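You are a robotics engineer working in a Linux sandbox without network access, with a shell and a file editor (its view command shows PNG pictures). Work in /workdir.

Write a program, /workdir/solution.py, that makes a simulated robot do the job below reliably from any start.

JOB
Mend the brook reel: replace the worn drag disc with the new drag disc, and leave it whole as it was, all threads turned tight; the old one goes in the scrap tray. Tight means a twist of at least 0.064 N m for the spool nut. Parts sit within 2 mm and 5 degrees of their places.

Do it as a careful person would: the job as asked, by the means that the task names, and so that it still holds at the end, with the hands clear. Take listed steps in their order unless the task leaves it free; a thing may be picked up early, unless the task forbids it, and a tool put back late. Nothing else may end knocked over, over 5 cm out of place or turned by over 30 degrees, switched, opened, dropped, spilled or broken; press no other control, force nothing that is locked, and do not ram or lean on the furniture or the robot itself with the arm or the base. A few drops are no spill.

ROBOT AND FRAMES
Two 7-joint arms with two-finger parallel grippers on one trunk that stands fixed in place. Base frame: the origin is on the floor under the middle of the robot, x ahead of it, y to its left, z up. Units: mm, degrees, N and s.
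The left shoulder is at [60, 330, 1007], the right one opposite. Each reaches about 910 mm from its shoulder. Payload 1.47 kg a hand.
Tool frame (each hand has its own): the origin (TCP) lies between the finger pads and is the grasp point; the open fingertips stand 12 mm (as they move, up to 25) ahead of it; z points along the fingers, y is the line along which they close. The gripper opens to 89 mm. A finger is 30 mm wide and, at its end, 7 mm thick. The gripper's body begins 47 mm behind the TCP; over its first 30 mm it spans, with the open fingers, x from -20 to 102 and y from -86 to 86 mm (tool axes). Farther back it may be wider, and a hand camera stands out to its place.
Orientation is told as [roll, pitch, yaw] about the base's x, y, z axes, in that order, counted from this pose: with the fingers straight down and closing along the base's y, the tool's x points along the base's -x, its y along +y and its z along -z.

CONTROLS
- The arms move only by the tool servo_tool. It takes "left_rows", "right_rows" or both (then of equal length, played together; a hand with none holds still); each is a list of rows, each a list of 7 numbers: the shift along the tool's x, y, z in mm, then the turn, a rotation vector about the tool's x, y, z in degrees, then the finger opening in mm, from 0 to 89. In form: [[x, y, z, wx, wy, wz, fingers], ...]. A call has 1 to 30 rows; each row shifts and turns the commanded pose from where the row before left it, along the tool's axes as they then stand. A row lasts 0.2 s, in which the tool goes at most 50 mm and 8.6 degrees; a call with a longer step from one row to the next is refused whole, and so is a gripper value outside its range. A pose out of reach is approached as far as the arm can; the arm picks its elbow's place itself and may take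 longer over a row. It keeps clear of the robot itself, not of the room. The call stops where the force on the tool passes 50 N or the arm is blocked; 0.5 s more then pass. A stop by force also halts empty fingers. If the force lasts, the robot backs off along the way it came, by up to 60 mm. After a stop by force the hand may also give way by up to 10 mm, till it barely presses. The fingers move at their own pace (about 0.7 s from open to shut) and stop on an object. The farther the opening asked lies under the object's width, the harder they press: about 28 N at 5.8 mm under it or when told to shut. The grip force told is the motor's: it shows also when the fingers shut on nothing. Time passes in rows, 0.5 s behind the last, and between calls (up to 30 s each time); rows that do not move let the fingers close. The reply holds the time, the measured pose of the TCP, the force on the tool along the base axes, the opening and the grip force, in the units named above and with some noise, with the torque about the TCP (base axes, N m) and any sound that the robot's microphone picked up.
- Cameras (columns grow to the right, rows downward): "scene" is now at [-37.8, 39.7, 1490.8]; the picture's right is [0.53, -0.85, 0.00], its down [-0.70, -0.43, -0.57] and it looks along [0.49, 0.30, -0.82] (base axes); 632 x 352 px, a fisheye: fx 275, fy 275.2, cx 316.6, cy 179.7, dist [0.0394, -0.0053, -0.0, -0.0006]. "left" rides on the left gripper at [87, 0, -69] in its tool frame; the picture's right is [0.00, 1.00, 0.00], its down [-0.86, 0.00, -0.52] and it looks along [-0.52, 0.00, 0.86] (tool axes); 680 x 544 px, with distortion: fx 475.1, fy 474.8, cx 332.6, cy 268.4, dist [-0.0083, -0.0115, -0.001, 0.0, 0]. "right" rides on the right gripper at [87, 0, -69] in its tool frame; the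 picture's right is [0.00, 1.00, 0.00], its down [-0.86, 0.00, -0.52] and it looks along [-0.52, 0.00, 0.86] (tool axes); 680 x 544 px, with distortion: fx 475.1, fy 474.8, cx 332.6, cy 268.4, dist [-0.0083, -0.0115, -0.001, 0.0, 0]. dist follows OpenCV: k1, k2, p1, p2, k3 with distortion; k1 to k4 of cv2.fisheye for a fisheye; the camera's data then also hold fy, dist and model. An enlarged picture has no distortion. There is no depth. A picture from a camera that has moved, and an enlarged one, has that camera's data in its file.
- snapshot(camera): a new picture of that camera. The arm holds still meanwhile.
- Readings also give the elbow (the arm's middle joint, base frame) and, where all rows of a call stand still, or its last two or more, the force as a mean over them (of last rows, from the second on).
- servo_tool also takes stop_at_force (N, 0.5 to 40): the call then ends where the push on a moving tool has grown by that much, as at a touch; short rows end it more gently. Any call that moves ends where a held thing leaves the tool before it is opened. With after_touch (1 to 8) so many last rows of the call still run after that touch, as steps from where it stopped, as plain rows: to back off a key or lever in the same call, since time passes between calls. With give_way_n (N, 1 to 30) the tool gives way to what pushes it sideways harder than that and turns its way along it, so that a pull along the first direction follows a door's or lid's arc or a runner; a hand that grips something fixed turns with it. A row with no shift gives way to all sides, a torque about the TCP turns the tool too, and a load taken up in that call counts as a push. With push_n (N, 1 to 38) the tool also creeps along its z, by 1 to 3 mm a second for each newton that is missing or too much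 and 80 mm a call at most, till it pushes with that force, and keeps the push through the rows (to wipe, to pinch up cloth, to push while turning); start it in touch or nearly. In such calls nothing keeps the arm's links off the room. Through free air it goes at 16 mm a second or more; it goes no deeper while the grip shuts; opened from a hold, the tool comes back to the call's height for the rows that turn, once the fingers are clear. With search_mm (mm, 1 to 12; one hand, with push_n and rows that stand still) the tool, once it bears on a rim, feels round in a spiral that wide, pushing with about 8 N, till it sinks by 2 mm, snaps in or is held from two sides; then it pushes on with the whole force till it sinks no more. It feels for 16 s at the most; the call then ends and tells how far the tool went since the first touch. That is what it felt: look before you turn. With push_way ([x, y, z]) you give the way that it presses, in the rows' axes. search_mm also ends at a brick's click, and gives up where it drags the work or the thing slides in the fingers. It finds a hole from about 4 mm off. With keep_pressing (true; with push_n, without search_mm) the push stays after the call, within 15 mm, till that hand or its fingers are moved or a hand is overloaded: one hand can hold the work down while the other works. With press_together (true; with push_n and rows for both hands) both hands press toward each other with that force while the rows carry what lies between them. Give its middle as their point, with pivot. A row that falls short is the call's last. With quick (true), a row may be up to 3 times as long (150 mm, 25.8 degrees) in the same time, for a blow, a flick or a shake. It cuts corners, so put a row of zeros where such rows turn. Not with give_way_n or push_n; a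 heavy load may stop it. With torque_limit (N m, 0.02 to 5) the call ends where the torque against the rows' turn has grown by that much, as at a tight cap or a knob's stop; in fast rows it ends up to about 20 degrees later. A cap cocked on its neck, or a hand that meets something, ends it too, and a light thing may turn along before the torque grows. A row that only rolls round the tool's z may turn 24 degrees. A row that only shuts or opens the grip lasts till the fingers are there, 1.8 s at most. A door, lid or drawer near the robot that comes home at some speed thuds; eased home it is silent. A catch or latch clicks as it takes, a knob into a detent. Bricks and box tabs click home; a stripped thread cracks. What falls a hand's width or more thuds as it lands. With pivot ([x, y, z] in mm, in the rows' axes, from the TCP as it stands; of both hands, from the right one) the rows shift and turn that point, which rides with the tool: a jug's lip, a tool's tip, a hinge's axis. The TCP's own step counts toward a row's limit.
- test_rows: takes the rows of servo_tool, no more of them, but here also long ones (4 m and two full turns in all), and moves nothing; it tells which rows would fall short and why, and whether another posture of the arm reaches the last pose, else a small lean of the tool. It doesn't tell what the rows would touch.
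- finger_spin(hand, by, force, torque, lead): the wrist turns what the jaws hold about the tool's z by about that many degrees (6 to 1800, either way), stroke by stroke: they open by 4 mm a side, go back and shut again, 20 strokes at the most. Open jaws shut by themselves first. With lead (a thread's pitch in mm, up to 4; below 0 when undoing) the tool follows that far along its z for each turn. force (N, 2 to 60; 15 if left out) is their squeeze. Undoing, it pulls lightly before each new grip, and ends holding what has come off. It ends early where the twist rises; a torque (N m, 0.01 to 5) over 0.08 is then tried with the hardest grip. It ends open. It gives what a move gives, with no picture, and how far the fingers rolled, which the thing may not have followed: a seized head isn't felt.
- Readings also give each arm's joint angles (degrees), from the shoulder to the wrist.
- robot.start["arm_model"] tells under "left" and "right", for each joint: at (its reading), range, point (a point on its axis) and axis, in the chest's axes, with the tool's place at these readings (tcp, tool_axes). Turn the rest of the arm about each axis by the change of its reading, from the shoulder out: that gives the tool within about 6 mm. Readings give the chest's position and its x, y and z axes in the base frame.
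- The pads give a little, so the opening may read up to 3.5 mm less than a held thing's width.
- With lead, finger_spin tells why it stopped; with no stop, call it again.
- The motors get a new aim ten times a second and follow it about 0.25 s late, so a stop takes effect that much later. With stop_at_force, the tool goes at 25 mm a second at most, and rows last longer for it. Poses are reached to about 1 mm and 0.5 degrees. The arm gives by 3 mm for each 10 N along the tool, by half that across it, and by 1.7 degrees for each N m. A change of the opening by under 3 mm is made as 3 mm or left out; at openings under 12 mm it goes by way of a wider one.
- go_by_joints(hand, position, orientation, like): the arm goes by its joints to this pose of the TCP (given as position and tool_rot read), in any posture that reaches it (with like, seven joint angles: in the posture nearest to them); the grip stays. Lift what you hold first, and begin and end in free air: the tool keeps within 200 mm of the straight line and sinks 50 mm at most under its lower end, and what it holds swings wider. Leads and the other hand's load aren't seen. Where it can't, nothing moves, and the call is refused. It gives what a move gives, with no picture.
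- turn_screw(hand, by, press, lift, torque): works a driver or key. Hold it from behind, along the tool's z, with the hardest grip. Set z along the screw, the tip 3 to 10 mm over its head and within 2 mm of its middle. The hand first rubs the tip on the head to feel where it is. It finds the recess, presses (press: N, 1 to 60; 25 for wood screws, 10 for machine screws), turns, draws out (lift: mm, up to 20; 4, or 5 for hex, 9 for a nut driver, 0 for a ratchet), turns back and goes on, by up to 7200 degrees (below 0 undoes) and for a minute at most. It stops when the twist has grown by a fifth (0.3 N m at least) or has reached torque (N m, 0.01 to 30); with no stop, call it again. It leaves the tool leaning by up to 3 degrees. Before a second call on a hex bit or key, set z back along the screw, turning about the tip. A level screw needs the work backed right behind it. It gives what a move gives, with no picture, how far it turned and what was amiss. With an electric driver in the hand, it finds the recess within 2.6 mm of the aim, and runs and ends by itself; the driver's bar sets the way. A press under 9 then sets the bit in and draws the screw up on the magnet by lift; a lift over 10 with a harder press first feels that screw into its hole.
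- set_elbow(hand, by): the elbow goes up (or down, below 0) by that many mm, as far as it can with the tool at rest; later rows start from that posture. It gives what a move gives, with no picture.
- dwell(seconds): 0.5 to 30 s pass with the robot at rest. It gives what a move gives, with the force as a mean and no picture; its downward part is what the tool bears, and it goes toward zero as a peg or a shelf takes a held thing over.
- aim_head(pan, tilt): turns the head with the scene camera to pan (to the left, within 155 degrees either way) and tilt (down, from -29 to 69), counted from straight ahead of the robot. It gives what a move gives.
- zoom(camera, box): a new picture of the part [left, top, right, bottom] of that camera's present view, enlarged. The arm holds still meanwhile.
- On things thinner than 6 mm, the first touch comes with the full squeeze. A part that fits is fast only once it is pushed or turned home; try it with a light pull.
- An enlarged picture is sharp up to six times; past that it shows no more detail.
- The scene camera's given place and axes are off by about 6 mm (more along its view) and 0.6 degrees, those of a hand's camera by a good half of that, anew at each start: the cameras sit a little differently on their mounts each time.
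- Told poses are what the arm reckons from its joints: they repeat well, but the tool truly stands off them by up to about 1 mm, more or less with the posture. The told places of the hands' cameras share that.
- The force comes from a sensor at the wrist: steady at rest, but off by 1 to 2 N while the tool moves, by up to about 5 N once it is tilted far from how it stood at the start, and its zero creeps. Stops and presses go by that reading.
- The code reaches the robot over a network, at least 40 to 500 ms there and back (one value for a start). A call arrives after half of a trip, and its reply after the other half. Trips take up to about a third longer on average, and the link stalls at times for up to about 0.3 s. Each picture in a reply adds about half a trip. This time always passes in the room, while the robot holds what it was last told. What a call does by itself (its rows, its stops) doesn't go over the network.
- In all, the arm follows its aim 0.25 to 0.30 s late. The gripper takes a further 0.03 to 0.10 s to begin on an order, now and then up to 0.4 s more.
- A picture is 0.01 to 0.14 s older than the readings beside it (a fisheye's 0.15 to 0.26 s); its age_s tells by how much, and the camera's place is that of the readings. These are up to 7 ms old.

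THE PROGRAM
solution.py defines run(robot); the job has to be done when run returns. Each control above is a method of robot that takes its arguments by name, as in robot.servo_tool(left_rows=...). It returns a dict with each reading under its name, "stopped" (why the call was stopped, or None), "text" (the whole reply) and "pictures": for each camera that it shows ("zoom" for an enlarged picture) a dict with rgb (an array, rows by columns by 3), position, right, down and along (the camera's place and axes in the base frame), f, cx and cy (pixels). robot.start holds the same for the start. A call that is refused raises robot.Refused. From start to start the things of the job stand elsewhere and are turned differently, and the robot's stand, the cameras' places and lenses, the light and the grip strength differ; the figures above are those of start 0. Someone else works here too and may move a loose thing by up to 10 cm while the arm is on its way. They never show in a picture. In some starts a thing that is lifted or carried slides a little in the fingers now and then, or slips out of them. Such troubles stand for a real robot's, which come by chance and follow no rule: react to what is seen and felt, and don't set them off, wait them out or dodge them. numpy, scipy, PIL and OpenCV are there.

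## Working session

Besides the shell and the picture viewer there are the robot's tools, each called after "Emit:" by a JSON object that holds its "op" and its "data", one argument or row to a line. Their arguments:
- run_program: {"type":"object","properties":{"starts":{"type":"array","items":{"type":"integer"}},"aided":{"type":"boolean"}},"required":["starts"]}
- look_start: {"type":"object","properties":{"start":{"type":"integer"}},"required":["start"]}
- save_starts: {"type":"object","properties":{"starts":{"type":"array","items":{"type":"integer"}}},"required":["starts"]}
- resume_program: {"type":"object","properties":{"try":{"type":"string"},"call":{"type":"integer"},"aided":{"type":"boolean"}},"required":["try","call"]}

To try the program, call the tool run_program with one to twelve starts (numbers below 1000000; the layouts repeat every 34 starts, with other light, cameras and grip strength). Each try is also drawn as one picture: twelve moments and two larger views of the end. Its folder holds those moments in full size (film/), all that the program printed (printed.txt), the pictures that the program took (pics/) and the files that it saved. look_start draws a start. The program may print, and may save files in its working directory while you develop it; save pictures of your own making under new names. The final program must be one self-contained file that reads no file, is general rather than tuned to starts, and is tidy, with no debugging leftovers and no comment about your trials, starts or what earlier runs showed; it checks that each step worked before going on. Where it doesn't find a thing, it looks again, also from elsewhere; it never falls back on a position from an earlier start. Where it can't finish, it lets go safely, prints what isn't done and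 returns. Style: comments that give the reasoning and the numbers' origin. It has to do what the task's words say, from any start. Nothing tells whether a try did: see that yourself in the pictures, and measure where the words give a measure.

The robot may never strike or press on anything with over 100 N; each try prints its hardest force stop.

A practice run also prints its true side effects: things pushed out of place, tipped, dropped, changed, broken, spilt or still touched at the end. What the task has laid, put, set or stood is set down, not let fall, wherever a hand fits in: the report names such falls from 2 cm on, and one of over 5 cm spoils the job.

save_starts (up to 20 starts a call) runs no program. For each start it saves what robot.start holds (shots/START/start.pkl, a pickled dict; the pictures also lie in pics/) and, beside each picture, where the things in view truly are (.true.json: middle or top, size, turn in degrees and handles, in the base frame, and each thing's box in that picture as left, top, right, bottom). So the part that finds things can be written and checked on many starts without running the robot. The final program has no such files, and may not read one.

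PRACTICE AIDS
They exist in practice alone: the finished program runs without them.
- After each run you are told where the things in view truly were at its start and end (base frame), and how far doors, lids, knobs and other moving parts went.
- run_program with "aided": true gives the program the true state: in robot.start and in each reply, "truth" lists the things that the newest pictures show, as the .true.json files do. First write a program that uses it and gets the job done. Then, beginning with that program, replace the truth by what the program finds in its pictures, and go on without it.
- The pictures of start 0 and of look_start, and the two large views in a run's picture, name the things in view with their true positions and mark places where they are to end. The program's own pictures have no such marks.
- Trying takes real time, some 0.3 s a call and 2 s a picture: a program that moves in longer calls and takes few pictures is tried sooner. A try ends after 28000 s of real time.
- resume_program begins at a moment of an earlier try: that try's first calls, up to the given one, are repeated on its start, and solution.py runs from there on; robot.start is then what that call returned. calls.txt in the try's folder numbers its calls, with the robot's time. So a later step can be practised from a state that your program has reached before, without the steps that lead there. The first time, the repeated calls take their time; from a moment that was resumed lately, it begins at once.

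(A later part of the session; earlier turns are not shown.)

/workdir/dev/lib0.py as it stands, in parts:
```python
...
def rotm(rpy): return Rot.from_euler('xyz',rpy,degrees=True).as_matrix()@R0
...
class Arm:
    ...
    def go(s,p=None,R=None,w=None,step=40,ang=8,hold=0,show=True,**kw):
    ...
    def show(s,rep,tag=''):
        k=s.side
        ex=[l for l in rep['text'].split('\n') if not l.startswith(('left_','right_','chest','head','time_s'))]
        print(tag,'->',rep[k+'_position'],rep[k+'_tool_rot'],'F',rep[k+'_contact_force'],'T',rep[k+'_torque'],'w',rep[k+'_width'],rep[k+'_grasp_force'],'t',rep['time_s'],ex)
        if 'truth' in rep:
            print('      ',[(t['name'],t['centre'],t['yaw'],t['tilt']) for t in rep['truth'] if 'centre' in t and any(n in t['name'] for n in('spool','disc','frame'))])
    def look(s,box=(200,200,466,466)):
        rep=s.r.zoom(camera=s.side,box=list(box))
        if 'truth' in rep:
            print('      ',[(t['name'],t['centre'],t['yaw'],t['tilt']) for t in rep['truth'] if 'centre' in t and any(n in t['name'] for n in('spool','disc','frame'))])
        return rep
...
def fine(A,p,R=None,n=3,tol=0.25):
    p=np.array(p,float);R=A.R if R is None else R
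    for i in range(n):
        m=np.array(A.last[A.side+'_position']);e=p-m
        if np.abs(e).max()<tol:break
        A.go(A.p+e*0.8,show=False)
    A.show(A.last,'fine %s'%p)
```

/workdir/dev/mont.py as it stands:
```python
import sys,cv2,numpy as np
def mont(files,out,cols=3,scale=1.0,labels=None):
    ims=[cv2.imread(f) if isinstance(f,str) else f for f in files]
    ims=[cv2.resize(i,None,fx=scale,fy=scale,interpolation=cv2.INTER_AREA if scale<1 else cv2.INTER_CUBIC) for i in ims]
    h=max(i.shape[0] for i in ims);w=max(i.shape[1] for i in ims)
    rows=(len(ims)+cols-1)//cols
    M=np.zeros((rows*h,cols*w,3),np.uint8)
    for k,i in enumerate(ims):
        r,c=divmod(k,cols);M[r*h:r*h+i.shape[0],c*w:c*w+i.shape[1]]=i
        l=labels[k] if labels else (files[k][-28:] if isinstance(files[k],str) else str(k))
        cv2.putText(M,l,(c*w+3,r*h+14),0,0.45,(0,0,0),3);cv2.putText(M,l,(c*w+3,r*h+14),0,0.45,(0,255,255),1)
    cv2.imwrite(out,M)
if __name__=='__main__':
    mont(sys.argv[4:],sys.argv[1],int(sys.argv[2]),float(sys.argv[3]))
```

Emit:
{"op": "resume_program", "data": {
  "try": "runs/007_start0",
  "call": 83,
  "aided": true
}}

```text
start 0: the program ran to its end; ended at 195 s after 33 calls; force stops 0; side effects: none; picture: runs/008_start0/film.png
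truly, at the start (base frame, mm): new drag disc middle [662.0, -185.0, 734.0], turned 69.0 degrees; reel spool middle [710.0, -55.0, 759.0], turned -130.0 degrees; spool nut middle [710.0, -55.0, 775.0], turned -90.0 degrees; scrap tray top [649.0, 141.0, 734.0], turned -73.0 degrees; paste tub middle [610.0, 340.0, 746.0], turned -78.0 degrees; scrap tray middle [649.0, 141.0, 741.0], turned -73.0 degrees; exhaust header middle [616.0, -405.0, 745.0], turned -80.0 degrees; leader packet middle [700.0, 334.0, 744.0], turned -98.0 degrees
truly, at the end (base frame, mm): new drag disc middle [662.0, -185.0, 734.0], turned 69.0 degrees; reel spool middle [620.0, -98.0, 748.0], turned -135.0 degrees; spool nut middle [621.0, -9.0, 739.0], turned -90.0 degrees; worn drag disc middle [710.0, -55.0, 746.0], turned -91.0 degrees; scrap tray top [649.0, 141.0, 734.0], turned -73.0 degrees; reel frame middle [716.0, -55.0, 754.0], turned -90.0 degrees; brook reel leaflet middle [882.0, -2.0, 863.0], turned -90.0 degrees; scrap tray middle [649.0, 141.0, 741.0], turned -73.0 degrees; parachute pack middle [795.0, -390.0, 739.0], turned -75.0 degrees; paste tub middle [610.0, 340.0, 746.0], turned -78.0 degrees; leader packet middle [700.0, 334.0, 744.0], turned -98.0 degrees; nymph case middle [800.0, 338.0, 743.0], turned -84.0 degrees; thin wheel middle [795.0, -477.0, 751.0], turned -90.0 degrees
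0.0, -98.0, 748.0], -135.0, 0), ('spool nut', [621.0, -9.0, 739.0], -90.0, 0), ('worn drag disc', [710.0, -55.0, 746.0], -91.0, 0), ('reel frame', [716.0, -55.0, 754.0], -90.0, 0)]
go [715. -55. 800.] -> [714.1, -56.0, 800.1] [0.0, -24.9, -0.3] F [0.0, 0.4, 0.2] T [-0.02, -0.04, 0.0] w 88.8 0.1 t 187.9 ["right joints allow a turn about the tool's z of: [360.0, -50.0]"]
       [('new drag disc', [662.0, -185.0, 734.0], 69.0, 0), ('reel spool', [620.0, -98.0, 748.0], -135.0, 0), ('spool nut', [621.0, -9.0, 739.0], -90.0, 0), ('worn drag disc', [710.0, -55.0, 746.0], -91.0, 0), ('reel frame', [716.0, -55.0, 754.0], -90.0, 0)]
       [('new drag disc', [662.0, -185.0, 734.0], 69.0, 0), ('reel spool', [620.0, -98.0, 748.0], -135.0, 0), ('spool nut', [621.0, -9.0, 739.0], -90.0, 0), ('worn drag disc', [710.0, -55.0, 746.0], -91.0, 0), ('reel frame', [716.0, -55.0, 754.0], -90.0, 0)]
go [710. -55. 830.] -> [709.6, -55.9, 830.1] [0.2, -0.1, 0.0] F [-0.2, 0.2, -0.1] T [-0.03, -0.02, -0.01] w 88.8 0.0 t 189.5 ["right joints allow a turn about the tool's z of: [350.0, -10.0]"]
       [('new drag disc', [662.0, -185.0, 734.0], 69.0, 0), ('reel spool', [620.0, -98.0, 748.0], -135.0, 0), ('spool nut', [621.0, -9.0, 739.0], -90.0, 0), ('worn drag disc', [710.0, -55.0, 746.0], -91.0, 0), ('reel frame', [716.0, -55.0, 754.0], -90.0, 0)]
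go [710. -55. 830.] -> [709.7, -56.3, 829.9] [0.1, 0.1, -70.0] F [0.0, 0.1, -0.1] T [-0.03, -0.01, 0.0] w 88.8 0.0 t 192.0 ["right joints allow a turn about the tool's z of: [280.0, -80.0]"]
       [('new drag disc', [662.0, -185.0, 734.0], 69.0, 0), ('reel spool', [620.0, -98.0, 748.0], -135.0, 0), ('spool nut', [621.0, -9.0, 739.0], -90.0, 0), ('worn drag disc', [710.0, -55.0, 746.0], -91.0, 0), ('reel frame', [716.0, -55.0, 754.0], -90.0, 0)]
       [('new drag disc', [662.0, -185.0, 734.0], 69.0, 0), ('reel spool', [620.0, -98.0, 748.0], -135.0, 0), ('spool nut', [621.0, -9.0, 739.0], -90.0, 0), ('worn drag disc', [710.0, -55.0, 746.0], -91.0, 0), ('reel frame', [716.0, -55.0, 754.0], -90.0, 0)]
go [710. -55. 830.] -> [709.8, -56.1, 830.5] [0.0, 0.0, 0.2] F [-0.2, 0.3, 0.0] T [-0.05, -0.02, 0.01] w 88.8 0.0 t 194.5 ["right joints allow a turn about the tool's z of: [350.0, -10.0]"]
       [('new drag disc', [662.0, -185.0, 734.0], 69.0, 0), ('reel spool', [620.0, -98.0, 748.0], -135.0, 0), ('spool nut', [621.0, -9.0, 739.0], -90.0, 0), ('worn drag disc', [710.0, -55.0, 746.0], -91.0, 0), ('reel frame', [716.0, -55.0, 754.0], -90.0, 0)]
```

```bash
cd /workdir; d=$(ls -d runs/* | tail -1); echo $d; tail -1 $d/calls.txt; grep -v "^  " $d/printed.txt | cut -c1-140;  python3 dev/mont.py /tmp/m.png 4 0.65 $(ls $d/pics/*.png | tail -10)
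```

```text
runs/008_start0
116 194.5 s servo_tool
go [620. -10. 830.] -> [620.8, -9.9, 831.3] [-0.1, 0.1, 0.0] F [-0.2, 0.1, -0.1] T [-0.01, -0.03, 0.0] w 15.6 24.7 t 156.2 ["right joints al
go [620. -10. 772.] -> [621.4, -10.0, 773.3] [-0.1, 0.1, 0.1] F [0.2, 0.2, 0.4] T [-0.03, 0.01, 0.0] w 15.6 24.6 t 157.2 ["right joints allo
go [620. -10. 760.] -> [620.4, -9.5, 766.1] [-0.1, 0.1, 0.0] F [0.1, 0.3, 0.2] T [-0.04, 0.0, 0.01] w 15.6 24.0 t 159.6 ["right joints allow
go [620.4  -9.5 766.1] -> [620.4, -9.6, 766.1] [-0.1, 0.1, 0.0] F [-0.1, 0.2, 0.0] T [-0.03, -0.01, 0.01] w 25.7 0.0 t 160.8 ["right joints 
go [620. -10. 830.] -> [620.0, -10.7, 830.1] [-0.1, 0.1, 0.1] F [0.0, 0.3, 0.0] T [-0.04, 0.01, 0.0] w 25.7 0.1 t 162.3 ["right joints allow
go [710. -55. 830.] -> [709.9, -54.0, 830.5] [-0.2, 0.0, 0.0] F [-0.2, -0.3, 0.2] T [0.03, -0.05, 0.0] w 72.0 0.0 t 164.4 ["right joints all
go [710. -55. 790.] -> [710.4, -54.5, 790.7] [-0.2, 0.0, 0.0] F [-0.1, 0.1, 0.0] T [-0.02, -0.01, 0.0] w 72.0 0.1 t 165.9 ["right joints all
fine [710.5 -55.  782. ] -> [711.2, -55.4, 781.8] [-0.2, 0.0, 0.0] F [0.1, 0.2, 0.0] T [-0.02, 0.02, 0.01] w 72.0 0.0 t 169.0 ["right joints
go [710.7 -55.  782.4] -> [711.3, -55.4, 782.2] [-0.2, 0.0, 0.0] F [0.0, 0.2, 0.2] T [-0.01, 0.0, 0.01] w 59.5 26.7 t 170.9 ["right joints a
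go [710.7 -55.  792.4] -> [710.8, -55.3, 792.4] [-0.2, -0.1, 0.0] F [0.1, 0.3, -0.7] T [-0.04, 0.02, 0.01] w 59.5 27.3 t 173.2 ["right joint
go [710.7 -55.  832.4] -> [710.9, -55.2, 831.8] [-0.2, -0.1, 0.0] F [0.0, 0.3, -0.7] T [-0.05, 0.01, 0.0] w 59.5 27.7 t 176.4 ["right joints
go [ 620. -100.  832.] -> [620.7, -99.6, 831.3] [-0.2, 0.0, 0.0] F [-0.1, 0.3, -0.5] T [-0.04, 0.0, 0.0] w 59.5 26.7 t 178.4 ["right joints 
go [ 620. -100.  778.] -> [621.0, -99.4, 778.0] [0.0, -0.3, 0.0] F [-0.5, -0.4, 1.7] T [-0.02, 0.03, 0.02] w 49.2 0.0 t 179.7 ["right joints
go [ 620. -100.  760.] -> [620.9, -99.1, 777.3] [-0.1, -0.3, 0.1] F [-0.3, 0.1, 0.6] T [-0.01, 0.04, 0.01] w 52.8 0.2 t 181.1 ["right joints
go [620.9 -99.1 777.3] -> [620.9, -99.1, 777.3] [-0.1, -0.3, 0.1] F [-0.2, 0.2, -0.1] T [-0.02, -0.01, 0.0] w 72.0 0.1 t 182.2 ["right joint
go [ 620. -100.  830.] -> [619.9, -100.7, 829.7] [-0.1, -0.3, 0.1] F [-0.1, 0.1, -0.3] T [-0.02, -0.01, 0.0] w 72.0 0.2 t 183.6 ["right join
go [710. -55. 830.] -> [710.3, -55.8, 831.2] [0.0, -0.3, 0.0] F [-0.2, 0.1, 0.2] T [-0.01, -0.02, -0.01] w 44.9 0.0 t 185.6 ["right joints a
go [715. -55. 800.] -> [714.1, -56.0, 800.1] [0.0, -24.9, -0.3] F [0.0, 0.4, 0.2] T [-0.02, -0.04, 0.0] w 88.8 0.1 t 187.9 ["right joints al
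go [710. -55. 830.] -> [709.6, -55.9, 830.1] [0.2, -0.1, 0.0] F [-0.2, 0.2, -0.1] T [-0.03, -0.02, -0.01] w 88.8 0.0 t 189.5 ["right joints 
go [710. -55. 830.] -> [709.7, -56.3, 829.9] [0.1, 0.1, -70.0] F [0.0, 0.1, -0.1] T [-0.03, -0.01, 0.0] w 88.8 0.0 t 192.0 ["right joints al
go [710. -55. 830.] -> [709.8, -56.1, 830.5] [0.0, 0.0, 0.2] F [-0.2, 0.3, 0.0] T [-0.05, -0.02, 0.01] w 88.8 0.0 t 194.5 ["right joints all
```

View /tmp/m.png

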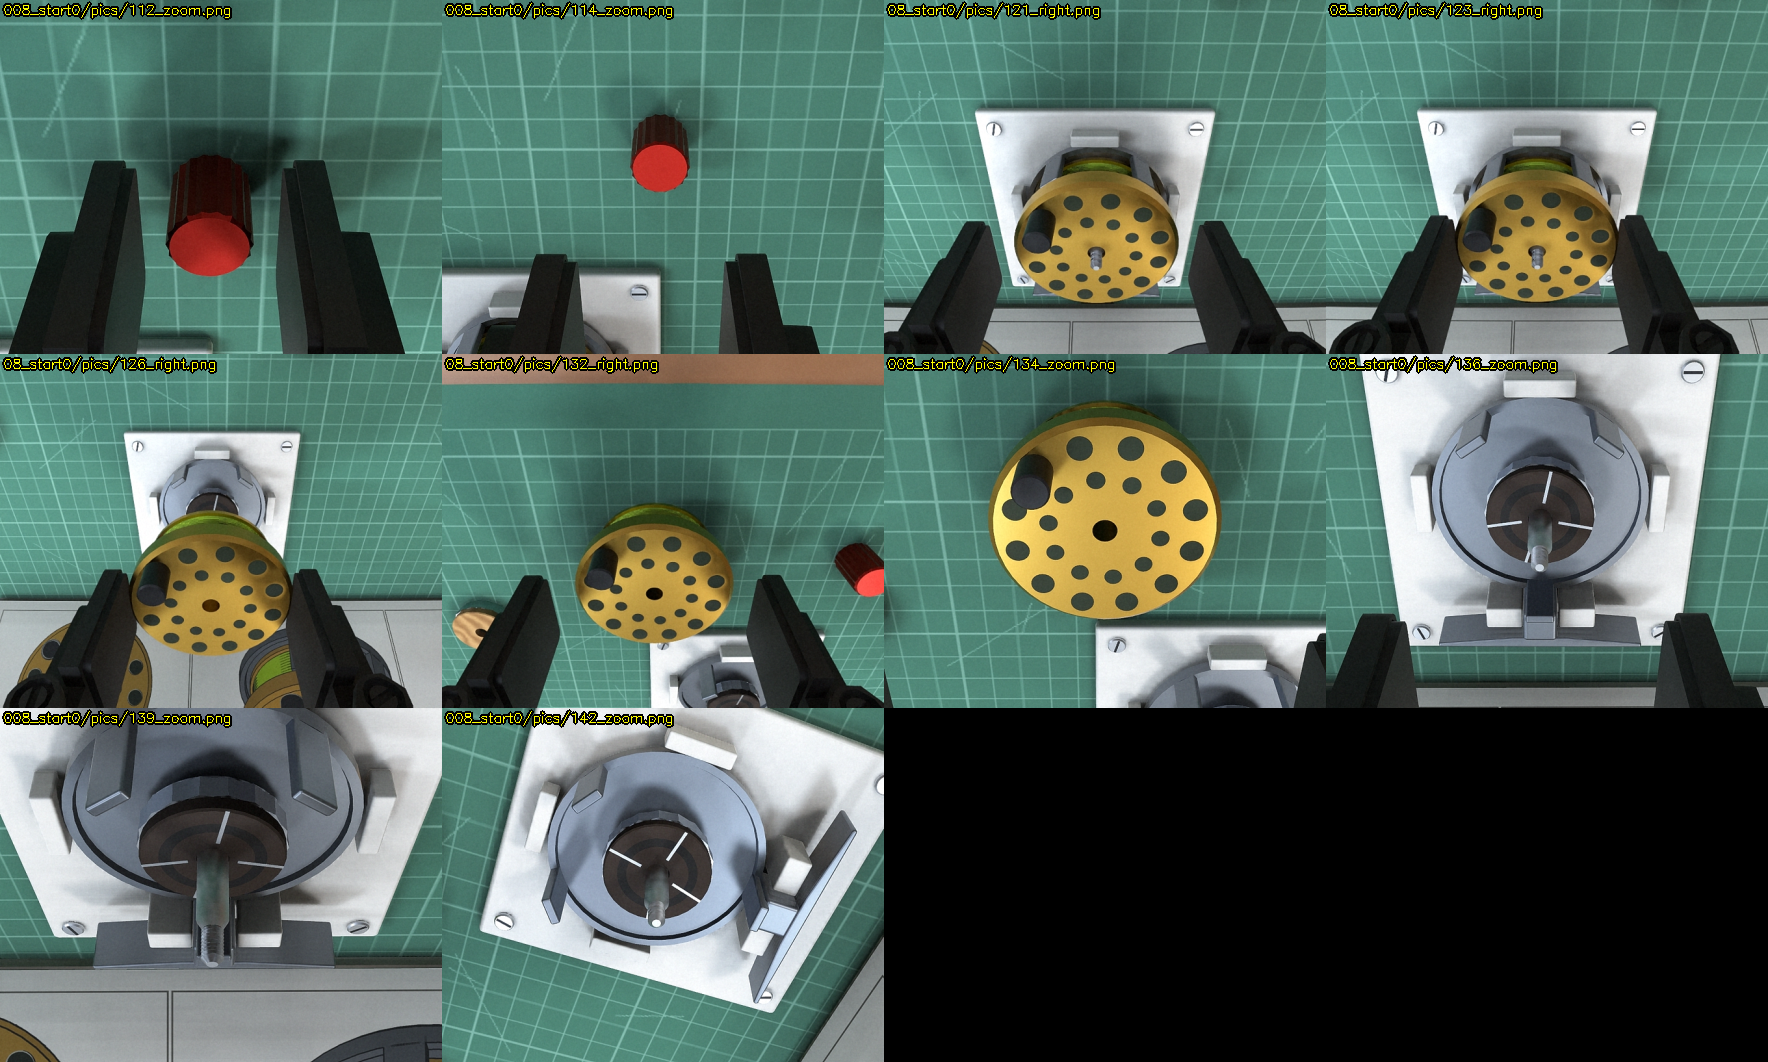

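```bash
cd /workdir; d=runs/008_start0; grep -A1 -E "go \[( 620. -100.|710.7)" $d/printed.txt | sed "s/\"right joints[^\"]*\"//; s/('new drag[^)]*)//; s/('reel frame[^)]*)//; s/('spool nut[^)]*)//" | cut -c1-330; ls $d/film
```

```text
go [710.7 -55.  782.4] -> [711.3, -55.4, 782.2] [-0.2, 0.0, 0.0] F [0.0, 0.2, 0.2] T [-0.01, 0.0, 0.01] w 59.5 26.7 t 170.9 []
       [, ('reel spool', [710.0, -55.0, 759.0], -132.0, 0), , ]
go [710.7 -55.  792.4] -> [710.8, -55.3, 792.4] [-0.2, -0.1, 0.0] F [0.1, 0.3, -0.7] T [-0.04, 0.02, 0.01] w 59.5 27.3 t 173.2 []
       [, ('reel spool', [710.0, -55.0, 769.0], -132.0, 0), , ]
go [710.7 -55.  832.4] -> [710.9, -55.2, 831.8] [-0.2, -0.1, 0.0] F [0.0, 0.3, -0.7] T [-0.05, 0.01, 0.0] w 59.5 27.7 t 176.4 []
       [, ('reel spool', [710.0, -55.0, 808.0], -132.0, 0), , ]
go [ 620. -100.  832.] -> [620.7, -99.6, 831.3] [-0.2, 0.0, 0.0] F [-0.1, 0.3, -0.5] T [-0.04, 0.0, 0.0] w 59.5 26.7 t 178.4 []
       [, ('reel spool', [620.0, -99.0, 808.0], -132.0, 0), , ('worn drag disc', [710.0, -55.0, 746.0], -91.0, 0), ]
go [ 620. -100.  778.] -> [621.0, -99.4, 778.0] [0.0, -0.3, 0.0] F [-0.5, -0.4, 1.7] T [-0.02, 0.03, 0.02] w 49.2 0.0 t 179.7 [, 'stopped in row 2 (right hand): the held thing left the tool; the commanded pose is now the measured one']
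       [, ('reel spool', [619.0, -98.0, 748.0], -135.0, 0), , ('worn drag disc', [710.0, -55.0, 746.0], -91.0, 0), ]
go [ 620. -100.  760.] -> [620.9, -99.1, 777.3] [-0.1, -0.3, 0.1] F [-0.3, 0.1, 0.6] T [-0.01, 0.04, 0.01] w 52.8 0.2 t 181.1 [, "stopped in row 4 (right hand): the force on the tool changed by as much as was asked; the commanded pose now lies on the row's line, as far along as the tool got"]
       [, ('reel spool', [620.0, -98.0, 748.0], -135.0, 0), , ('worn drag disc', [710.0, -55.0, 746.0], -91.0, 0), ]
--
go [ 620. -100.  830.] -> [619.9, -100.7, 829.7] [-0.1, -0.3, 0.1] F [-0.1, 0.1, -0.3] T [-0.02, -0.01, 0.0] w 72.0 0.2 t 183.6 []
       [, ('reel spool', [620.0, -98.0, 748.0], -135.0, 0), , ('worn drag disc', [710.0, -55.0, 746.0], -91.0, 0), ]
00_74s.png
01_81s.png
02_94s.png
03_102s.png
04_110s.png
05_126s.png
06_134s.png
07_150s.png
08_160s.png
09_168s.png
10_188s.png
11_195s.png
```

```bash
cd /workdir; cat > dev/vis0.py <<'E'
import numpy as np, cv2, json
def load(f):
    d=json.load(open(f[:-4]+'.json'))
    d={k:(np.array(v) if isinstance(v,list) else v) for k,v in d.items()}
    d['rgb']=cv2.imread(f)[:,:,::-1].copy();return d
def proj(c,P):
    Rm=np.array([c['right'],c['down'],c['along']]);q=(np.asarray(P,float)-c['position'])@Rm.T
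    x,y=q[...,0]/q[...,2],q[...,1]/q[...,2]
    if 'dist' in c:
        k1,k2,p1,p2,k3=c['dist'];r2=x*x+y*y;g=1+k1*r2+k2*r2*r2+k3*r2**3
        x,y=x*g+2*p1*x*y+p2*(r2+2*x*x),y*g+p1*(r2+2*y*y)+2*p2*x*y
    return np.stack([c['f']*x+c['cx'],c.get('fy',c['f'])*y+c['cy']],-1)
def ortho(c,cx,cy,z,half,res,grid=True):
    n=int(2*half/res)+1;a=np.linspace(-half,half,n)
    X,Y=np.meshgrid(cx-a,cy-a,indexing='ij')
    uv=proj(c,np.stack([X,Y,np.full_like(X,z)],-1)).astype(np.float32)
    im=cv2.remap(c['rgb'],uv[...,0],uv[...,1],cv2.INTER_CUBIC)[:,:,::-1].copy()
    if grid:
        for t in range(-int(half)//5*5,int(half)+1,5):
            k=int(round((half-t)/res));col=(255,0,255) if t%10==0 else (255,200,0)
            im[k:k+1,::6]=col;im[::6,k:k+1]=col
    return im
E
python3 - <<'E'
import sys;sys.path.insert(0,'dev')
from vis0 import *;from mont import mont
d='runs/008_start0/pics/'
a=ortho(load(d+'134_zoom.png'),620,-98,755,40,0.1)
b=ortho(load(d+'136_zoom.png'),710,-55,759,40,0.1)
mont([a,b],'/tmp/m.png',2)
E
```

```text
(no output)
```

View /tmp/m.png

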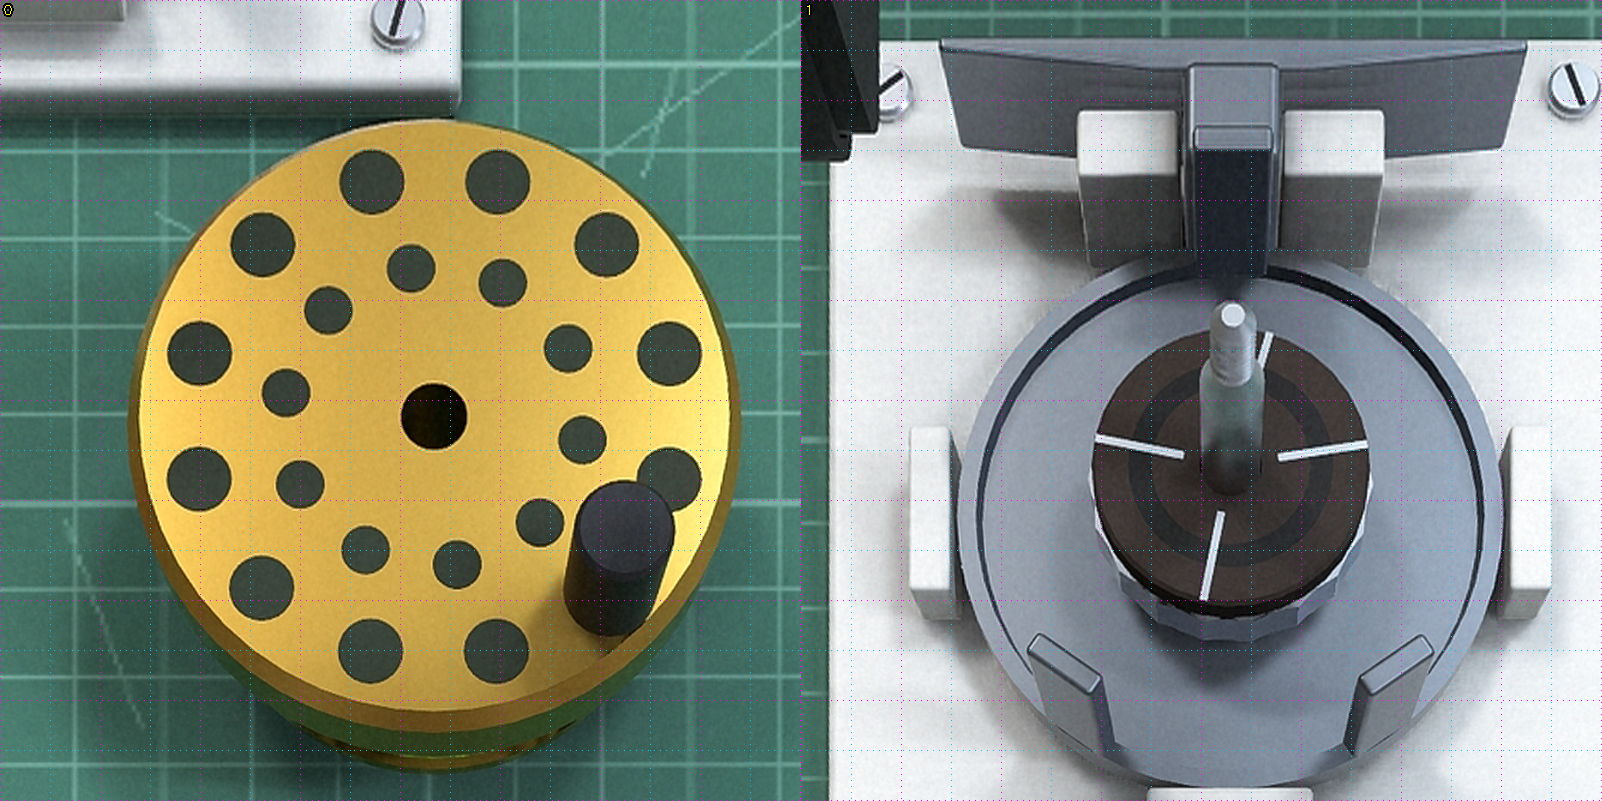

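```bash
cd /workdir; python3 - <<'E'
s=open('dev/lib0.py').read()
s=s.replace("""'chest','head','time_s'))]""","""'chest','head','time_s','right joints','left joints'))];ex=[e[:75] for e in ex]""")
s=s.replace("""print('      ',[(t['name'],t['centre'],t['yaw'],t['tilt']) for t in rep['truth'] if 'centre' in t and any(n in t['name'] for n in('spool','disc','frame'))])""","""tr(rep)""")
s+='''
_prev={}
def tr(rep):
    out=[]
    for t in rep['truth']:
        if 'centre' in t and any(n in t['name'] for n in('spool','disc','frame')):
            v=' '.join('%d'%x for x in (*t['centre'],t['yaw'],t['tilt']))
            if _prev.get(t['name'])!=v: out.append(t['name']+' '+v)
            _prev[t['name']]=v
    if out: print('      ','; '.join(out))
'''
open('dev/lib0.py','w').write(s)
E
cat > dev/e6.py <<'E'
def run(robot):
    A=Arm(robot,'right');A.R=rotm([0,0,0])
    A.go([711,-55,800],w=37)
    A.go([711,-55,766],step=4,stop_at_force=3);fine(A,[711,-55,765.5])
    A.look()
    A.go(w=22,hold=2);A.look()
    A.go(A.p+[0,0,38],step=5,hold=2);A.look()
    A.go([640,30,803],step=20)
    A.go([640,30,762],step=10)
    A.go([640,30,750],step=1,stop_at_force=2)
    A.go(w=40,hold=1)
    A.go([640,30,830],step=20);A.look((200,130,466,396))
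    A.go([710,-55,830]);A.look((200,130,466,396))
    A.go([662,-185,830]);A.look((200,130,466,396))
    A.go([662,-185,760],w=40);fine(A,[662,-185,755.5])
    A.go(w=22,hold=2);A.look()
    A.go([662,-185,803],step=15)
    A.go([710,-55,803],step=20);fine(A,[710,-55,801]);A.look()
    A.go([710,-55,762],step=1.5,stop_at_force=3);A.look()
    A.go(w=37,hold=1)
    A.go([710,-55,830],step=10);A.look((200,130,466,396))
    A.go([620,-98,830],w=72)
    A.go([620,-98,770],rotm([0,0,0]));fine(A,[620,-98,761])
    A.go(w=52,hold=2);A.look((150,150,516,516))
    A.go([620,-98,809],step=15)
    A.go([710,-55,809],rotm([0,0,5]),step=20);fine(A,[710,-55,807]);A.look((150,150,516,516))
    A.go([710,-55,768],step=1.5,stop_at_force=3);A.look((150,150,516,516))
    A.go(w=70,hold=1)
    A.go([710,-55,830],rotm([0,0,0]),step=10);A.look((200,130,466,396))
    A.go([621,-9,830],w=28)
    A.go([621,-9,770]);fine(A,[621,-9,764.5])
    A.go(w=9,hold=2);A.look()
    A.go([621,-9,812],step=15)
    A.go([710,-55,812],step=20);A.go([710,-55,812],rotm([0,0,0]));fine(A,[710,-55,811]);A.look()
E
cat dev/lib0.py dev/e6.py > solution.py
```

```text
(no output)
```

Emit:
{"op": "resume_program", "data": {
  "try": "runs/008_start0",
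  "call": 116,
  "aided": true
}}

```text
start 0: the program ran to its end; ended at 276 s after 69 calls; force stops 0; side effects: fr nut is still touched; picture: runs/009_start0/film.png
truly, at the start (base frame, mm): new drag disc middle [662.0, -185.0, 734.0], turned 69.0 degrees; reel spool middle [710.0, -55.0, 759.0], turned -130.0 degrees; spool nut middle [710.0, -55.0, 775.0], turned -90.0 degrees; scrap tray top [649.0, 141.0, 734.0], turned -73.0 degrees; paste tub middle [610.0, 340.0, 746.0], turned -78.0 degrees; scrap tray middle [649.0, 141.0, 741.0], turned -73.0 degrees; exhaust header middle [616.0, -405.0, 745.0], turned -80.0 degrees; leader packet middle [700.0, 334.0, 744.0], turned -98.0 degrees
truly, at the end (base frame, mm): new drag disc middle [710.0, -55.0, 746.0], turned 69.0 degrees; reel spool middle [710.0, -54.0, 759.0], turned -128.0 degrees; spool nut middle [711.0, -55.0, 786.0], turned -90.0 degrees; worn drag disc middle [640.0, 30.0, 734.0], turned -90.0 degrees; scrap tray top [649.0, 141.0, 734.0], turned -73.0 degrees; reel frame middle [717.0, -55.0, 754.0], turned -91.0 degrees; brook reel leaflet middle [882.0, -2.0, 863.0], turned -90.0 degrees; scrap tray middle [649.0, 141.0, 741.0], turned -73.0 degrees; parachute pack middle [795.0, -390.0, 739.0], turned -75.0 degrees; paste tub middle [610.0, 340.0, 746.0], turned -78.0 degrees; leader packet middle [700.0, 334.0, 744.0], turned -98.0 degrees; nymph case middle [800.0, 338.0, 743.0], turned -84.0 degrees; thin wheel middle [795.0, -477.0, 751.0], turned -90.0 degrees
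 761.] -> [620.2, -98.0, 761.2] [0.1, 0.2, -0.1] F [-0.2, 0.2, 0.2] T [-0.03, -0.01, 0.01] w 71.5 0.1 t 246.7 []
go [620.6 -98.6 760.9] -> [620.2, -98.3, 760.2] [0.2, 0.2, -0.1] F [0.2, 0.2, 0.4] T [-0.01, 0.02, 0.0] w 59.5 27.1 t 248.6 []
       reel spool 620 -98 749 -132 0
go [620. -98. 809.] -> [618.9, -98.3, 808.3] [0.1, 0.2, -0.1] F [0.0, 0.1, -0.6] T [-0.01, 0.01, 0.01] w 59.5 27.1 t 250.1 []
       reel spool 619 -98 797 -132 0
go [710. -55. 809.] -> [709.9, -55.0, 809.4] [0.0, -0.2, 4.8] F [0.0, 0.5, -0.4] T [-0.08, -0.01, 0.01] w 59.5 27.3 t 251.7 []
       reel spool 710 -55 798 -127 0
fine [710. -55. 807.] -> [710.4, -54.5, 806.6] [0.0, -0.2, 4.8] F [-0.1, 0.3, -0.3] T [-0.04, 0.0, 0.01] w 59.5 27.5 t 254.1 []
       reel spool 710 -54 795 -127 0
go [710. -55. 768.] -> [710.1, -54.7, 771.2] [0.0, -0.3, 4.8] F [0.2, 0.2, 0.3] T [-0.01, -0.01, 0.0] w 59.5 27.5 t 260.0 ['stopped in row 26 (right hand): the force on the tool changed by as much as']
       new drag disc 710 -55 746 69 0; reel spool 710 -54 759 -127 0; reel frame 717 -55 754 -91 0
go [710.1 -54.7 771.2] -> [710.1, -54.7, 771.2] [0.0, -0.2, 4.8] F [-0.1, 0.2, 0.2] T [-0.02, -0.02, 0.0] w 70.3 0.0 t 261.3 []
       reel spool 710 -54 759 -128 0
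go [710. -55. 830.] -> [710.2, -54.7, 829.2] [0.2, 0.1, 0.3] F [0.0, 0.4, 0.0] T [-0.06, 0.0, 0.01] w 70.3 0.0 t 263.1 []
go [621.  -9. 830.] -> [620.4, -9.5, 829.7] [0.1, 0.1, 0.2] F [-0.6, 0.2, 0.1] T [-0.03, -0.07, 0.0] w 28.1 0.0 t 264.5 []
go [621.  -9. 770.] -> [620.9, -9.1, 769.7] [0.1, 0.2, 0.3] F [-0.2, 0.0, -0.2] T [-0.01, 0.0, 0.01] w 28.1 0.1 t 265.6 []
fine [621.   -9.  764.5] -> [620.5, -9.7, 764.5] [0.2, 0.1, 0.3] F [-0.2, 0.2, 0.3] T [-0.02, -0.01, 0.01] w 28.1 0.1 t 267.9 []
go [620.8  -9.3 765. ] -> [620.6, -9.6, 764.6] [0.2, 0.1, 0.3] F [-0.3, 0.2, 0.3] T [-0.02, -0.04, 0.01] w 15.6 18.0 t 269.5 []
go [621.  -9. 812.] -> [621.0, -9.6, 811.7] [0.2, 0.2, 0.2] F [0.1, 0.1, 0.0] T [-0.01, 0.01, 0.0] w 15.6 17.7 t 271.0 []
       spool nut 621 -9 786 -90 0
go [710. -55. 812.] -> [709.4, -55.6, 811.0] [0.2, 0.2, 0.2] F [-0.2, 0.3, -0.4] T [-0.04, -0.03, 0.01] w 15.6 18.0 t 272.9 []
       spool nut 710 -55 785 -90 0
go [710. -55. 812.] -> [709.2, -55.4, 811.6] [0.2, 0.1, 0.3] F [0.1, 0.2, -0.1] T [-0.03, 0.02, 0.01] w 15.6 18.4 t 273.7 []
       spool nut 710 -55 786 -90 0
fine [710. -55. 811.] -> [710.6, -55.7, 811.4] [0.2, 0.1, 0.2] F [-0.2, 0.3, 0.1] T [-0.05, -0.02, 0.0] w 15.6 18.1 t 276.0 []
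       spool nut 711 -55 786 -90 0
```

```bash
cd /workdir; d=$(ls -d runs/* | tail -1); echo $d; tail -1 $d/calls.txt; cut -c1-220 $d/printed.txt | sed 's/ T \[[^]]*\]//' | head -62;  python3 dev/mont.py /tmp/m.png 5 0.55 $(ls $d/pics/*.png | tail -16 | head -15)
```

```text
runs/009_start0
185 276.1 s zoom
go [711. -55. 800.] -> [711.1, -55.5, 799.7] [0.0, 0.5, -0.2] F [-0.1, 0.1, 0.0] w 36.5 0.0 t 196.4 []
       new drag disc 662 -185 734 69 0; reel spool 620 -99 748 -132 0; spool nut 621 -9 739 -90 0; reel frame 716 -55 754 -90 0
go [711. -55. 766.] -> [710.9, -55.5, 765.1] [0.0, 0.5, -0.2] F [-0.1, 0.2, 0.1] w 36.5 0.1 t 198.8 []
fine [711.  -55.  765.5] -> [710.8, -55.4, 765.4] [0.0, 0.5, -0.2] F [-0.1, 0.1, 0.1] w 36.5 0.1 t 201.1 []
       worn drag disc 710 -55 746 -91 0
go [711.1 -54.8 766.5] -> [710.8, -55.1, 765.4] [0.0, 0.5, -0.2] F [-0.1, 0.4, 0.2] w 29.5 26.9 t 202.8 []
       worn drag disc 710 -55 746 -91 1
go [711.1 -54.8 804.5] -> [710.9, -54.9, 804.0] [0.0, 0.5, -0.2] F [0.0, 0.1, 0.1] w 29.5 27.4 t 205.5 []
       worn drag disc 710 -55 785 -91 1; reel frame 716 -55 754 -91 0
go [640.  30. 803.] -> [641.0, 29.0, 803.9] [0.1, 0.4, 0.0] F [-0.1, 0.2, -0.1] w 29.5 27.5 t 208.2 []
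       worn drag disc 640 29 785 -91 1
go [640.  30. 762.] -> [640.4, 30.4, 763.1] [0.0, 0.4, 0.0] F [-0.2, 0.0, 0.1] w 29.5 27.6 t 210.5 []
       worn drag disc 640 31 744 -91 1
go [640.  30. 750.] -> [640.6, 29.8, 754.9] [0.0, 0.4, 0.0] F [0.0, 0.2, 0.6] w 29.5 27.4 t 213.2 ['stopped in row 11 (right hand): the force on the tool changed by as much as']
       worn drag disc 640 30 736 -91 1
go [640.6  29.8 754.9] -> [640.6, 29.7, 754.8] [0.0, 0.4, 0.0] F [0.0, 0.2, -0.1] w 39.6 0.1 t 214.4 []
       worn drag disc 640 30 734 -90 0
go [640.  30. 830.] -> [639.5, 29.4, 830.3] [0.0, 0.4, 0.0] F [-0.1, 0.1, 0.1] w 39.6 0.1 t 215.9 []
go [710. -55. 830.] -> [709.1, -53.7, 830.1] [0.0, 0.4, 0.0] F [-0.3, 0.4, 0.4] w 39.6 0.1 t 218.0 []
go [ 662. -185.  830.] -> [662.3, -184.8, 830.0] [0.0, 0.4, 0.0] F [-0.1, 0.2, -0.2] w 39.6 0.0 t 220.2 []
go [ 662. -185.  760.] -> [661.0, -185.5, 760.3] [0.0, 0.4, 0.0] F [-0.1, 0.2, 0.1] w 39.6 0.1 t 222.1 []
fine [ 662.  -185.   755.5] -> [661.9, -185.6, 754.4] [0.0, 0.4, -0.1] F [-0.1, 0.1, 0.2] w 39.6 0.0 t 224.6 []
go [ 663.  -184.8  755. ] -> [661.7, -185.1, 754.9] [0.0, 0.4, 0.0] F [-0.3, 0.3, 0.2] w 29.5 27.1 t 226.5 []
go [ 662. -185.  803.] -> [660.8, -185.7, 802.6] [0.0, 0.5, 0.0] F [-0.4, 0.0, 0.0] w 29.5 28.2 t 228.0 []
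       new drag disc 661 -185 782 69 0
go [710. -55. 803.] -> [709.7, -55.5, 802.3] [0.0, 0.4, 0.0] F [0.0, 0.2, -0.2] w 29.5 27.9 t 230.1 []
       new drag disc 710 -55 781 69 0
fine [710. -55. 801.] -> [710.1, -55.3, 801.3] [0.0, 0.4, -0.1] F [0.0, 0.2, 0.2] w 29.5 27.5 t 232.5 []
go [710. -55. 762.] -> [710.2, -55.5, 767.1] [0.0, 0.4, 0.0] F [-0.1, 0.3, 0.7] w 29.5 28.0 t 238.4 ['stopped in row 26 (right hand): the force on the tool changed by as much as']
       new drag disc 711 -55 746 69 0; reel frame 717 -55 754 -90 0
go [710.2 -55.5 767.1] -> [710.2, -55.5, 767.1] [0.0, 0.4, 0.0] F [-0.1, 0.2, 0.2] w 36.7 0.0 t 239.7 []
go [710. -55. 830.] -> [710.0, -54.6, 830.1] [0.0, 0.4, 0.0] F [0.1, 0.3, 0.2] w 36.7 0.1 t 241.8 []
go [620. -98. 830.] -> [619.0, -97.7, 829.8] [0.1, 0.3, -0.1] F [0.2, 0.2, 0.2] w 71.5 0.0 t 243.2 []
go [620. -98. 770.] -> [618.8, -98.0, 769.0] [0.1, 0.3, -0.1] F [-0.3, 0.1, -0.3] w 71.5 0.2 t 244.3 []
fine [620. -98. 761.] -> [620.2, -98.0, 761.2] [0.1, 0.2, -0.1] F [-0.2, 0.2, 0.2] w 71.5 0.1 t 246.7 []
go [620.6 -98.6 760.9] -> [620.2, -98.3, 760.2] [0.2, 0.2, -0.1] F [0.2, 0.2, 0.4] w 59.5 27.1 t 248.6 []
       reel spool 620 -98 749 -132 0
go [620. -98. 809.] -> [618.9, -98.3, 808.3] [0.1, 0.2, -0.1] F [0.0, 0.1, -0.6] w 59.5 27.1 t 250.1 []
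       reel spool 619 -98 797 -132 0
go [710. -55. 809.] -> [709.9, -55.0, 809.4] [0.0, -0.2, 4.8] F [0.0, 0.5, -0.4] w 59.5 27.3 t 251.7 []
       reel spool 710 -55 798 -127 0
fine [710. -55. 807.] -> [710.4, -54.5, 806.6] [0.0, -0.2, 4.8] F [-0.1, 0.3, -0.3] w 59.5 27.5 t 254.1 []
       reel spool 710 -54 795 -127 0
go [710. -55. 768.] -> [710.1, -54.7, 771.2] [0.0, -0.3, 4.8] F [0.2, 0.2, 0.3] w 59.5 27.5 t 260.0 ['stopped in row 26 (right hand): the force on the tool changed by as much as']
       new drag disc 710 -55 746 69 0; reel spool 710 -54 759 -127 0; reel frame 717 -55 754 -91 0
go [710.1 -54.7 771.2] -> [710.1, -54.7, 771.2] [0.0, -0.2, 4.8] F [-0.1, 0.2, 0.2] w 70.3 0.0 t 261.3 []
       reel spool 710 -54 759 -128 0
go [710. -55. 830.] -> [710.2, -54.7, 829.2] [0.2, 0.1, 0.3] F [0.0, 0.4, 0.0] w 70.3 0.0 t 263.1 []
go [621.  -9. 830.] -> [620.4, -9.5, 829.7] [0.1, 0.1, 0.2] F [-0.6, 0.2, 0.1] w 28.1 0.0 t 264.5 []
go [621.  -9. 770.] -> [620.9, -9.1, 769.7] [0.1, 0.2, 0.3] F [-0.2, 0.0, -0.2] w 28.1 0.1 t 265.6 []
fine [621.   -9.  764.5] -> [620.5, -9.7, 764.5] [0.2, 0.1, 0.3] F [-0.2, 0.2, 0.3] w 28.1 0.1 t 267.9 []
go [620.8  -9.3 765. ] -> [620.6, -9.6, 764.6] [0.2, 0.1, 0.3] F [-0.3, 0.2, 0.3] w 15.6 18.0 t 269.5 []
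go [621.  -9. 812.] -> [621.0, -9.6, 811.7] [0.2, 0.2, 0.2] F [0.1, 0.1, 0.0] w 15.6 17.7 t 271.0 []
       spool nut 621 -9 786 -90 0
go [710. -55. 812.] -> [709.4, -55.6, 811.0] [0.2, 0.2, 0.2] F [-0.2, 0.3, -0.4] w 15.6 18.0 t 272.9 []
       spool nut 710 -55 785 -90 0
go [710. -55. 812.] -> [709.2, -55.4, 811.6] [0.2, 0.1, 0.3] F [0.1, 0.2, -0.1] w 15.6 18.4 t 273.7 []
       spool nut 710 -55 786 -90 0
fine [710. -55. 811.] -> [710.6, -55.7, 811.4] [0.2, 0.1, 0.2] F [-0.2, 0.3, 0.1] w 15.6 18.1 t 276.0 []
       spool nut 711 -55 786 -90 0
```

View /tmp/m.png

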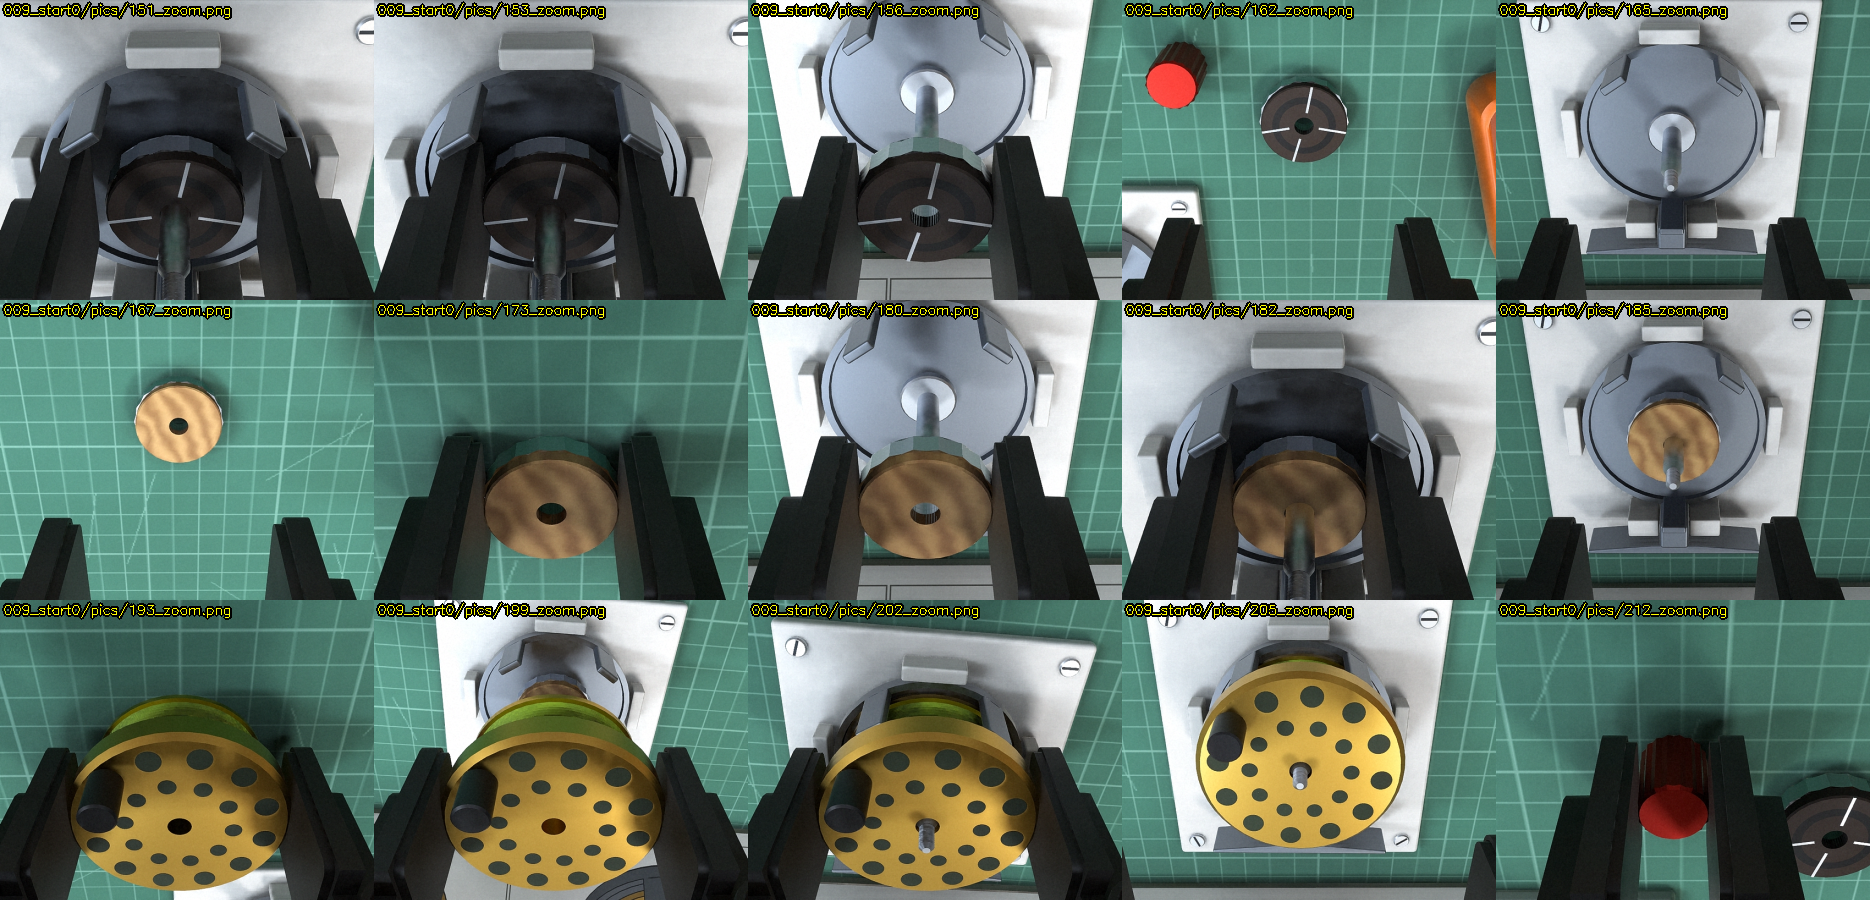

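```bash
cd /workdir; cat > dev/e7.py <<'E'
def run(robot):
    A=Arm(robot,'right');A.w=9
    fine(A,[710.3,-54.5,811])
    A.go([710.3,-54.5,800],step=0.7,stop_at_force=2);A.look()
    z=[0,0,0,0,0,0]
    A.go(A.p+[0,0,-0.8],hold=2)
    zz=A.p[2]
    for i in range(30):
        rep=robot.servo_tool(right_rows=[z+[9]]+[[0,0,0,0,0,10,9]]*9+[z+[9]],torque_limit=0.04);A.show(rep,'stroke %d'%i)
        if rep['stopped']:break
        rep=robot.servo_tool(right_rows=[z+[24]]+[[0,0,0,0,0,-22.5,24]]*4+[z+[24],z+[9]]);
    A.look()
E
cat dev/lib0.py dev/e7.py > solution.py
```

```text
(no output)
```

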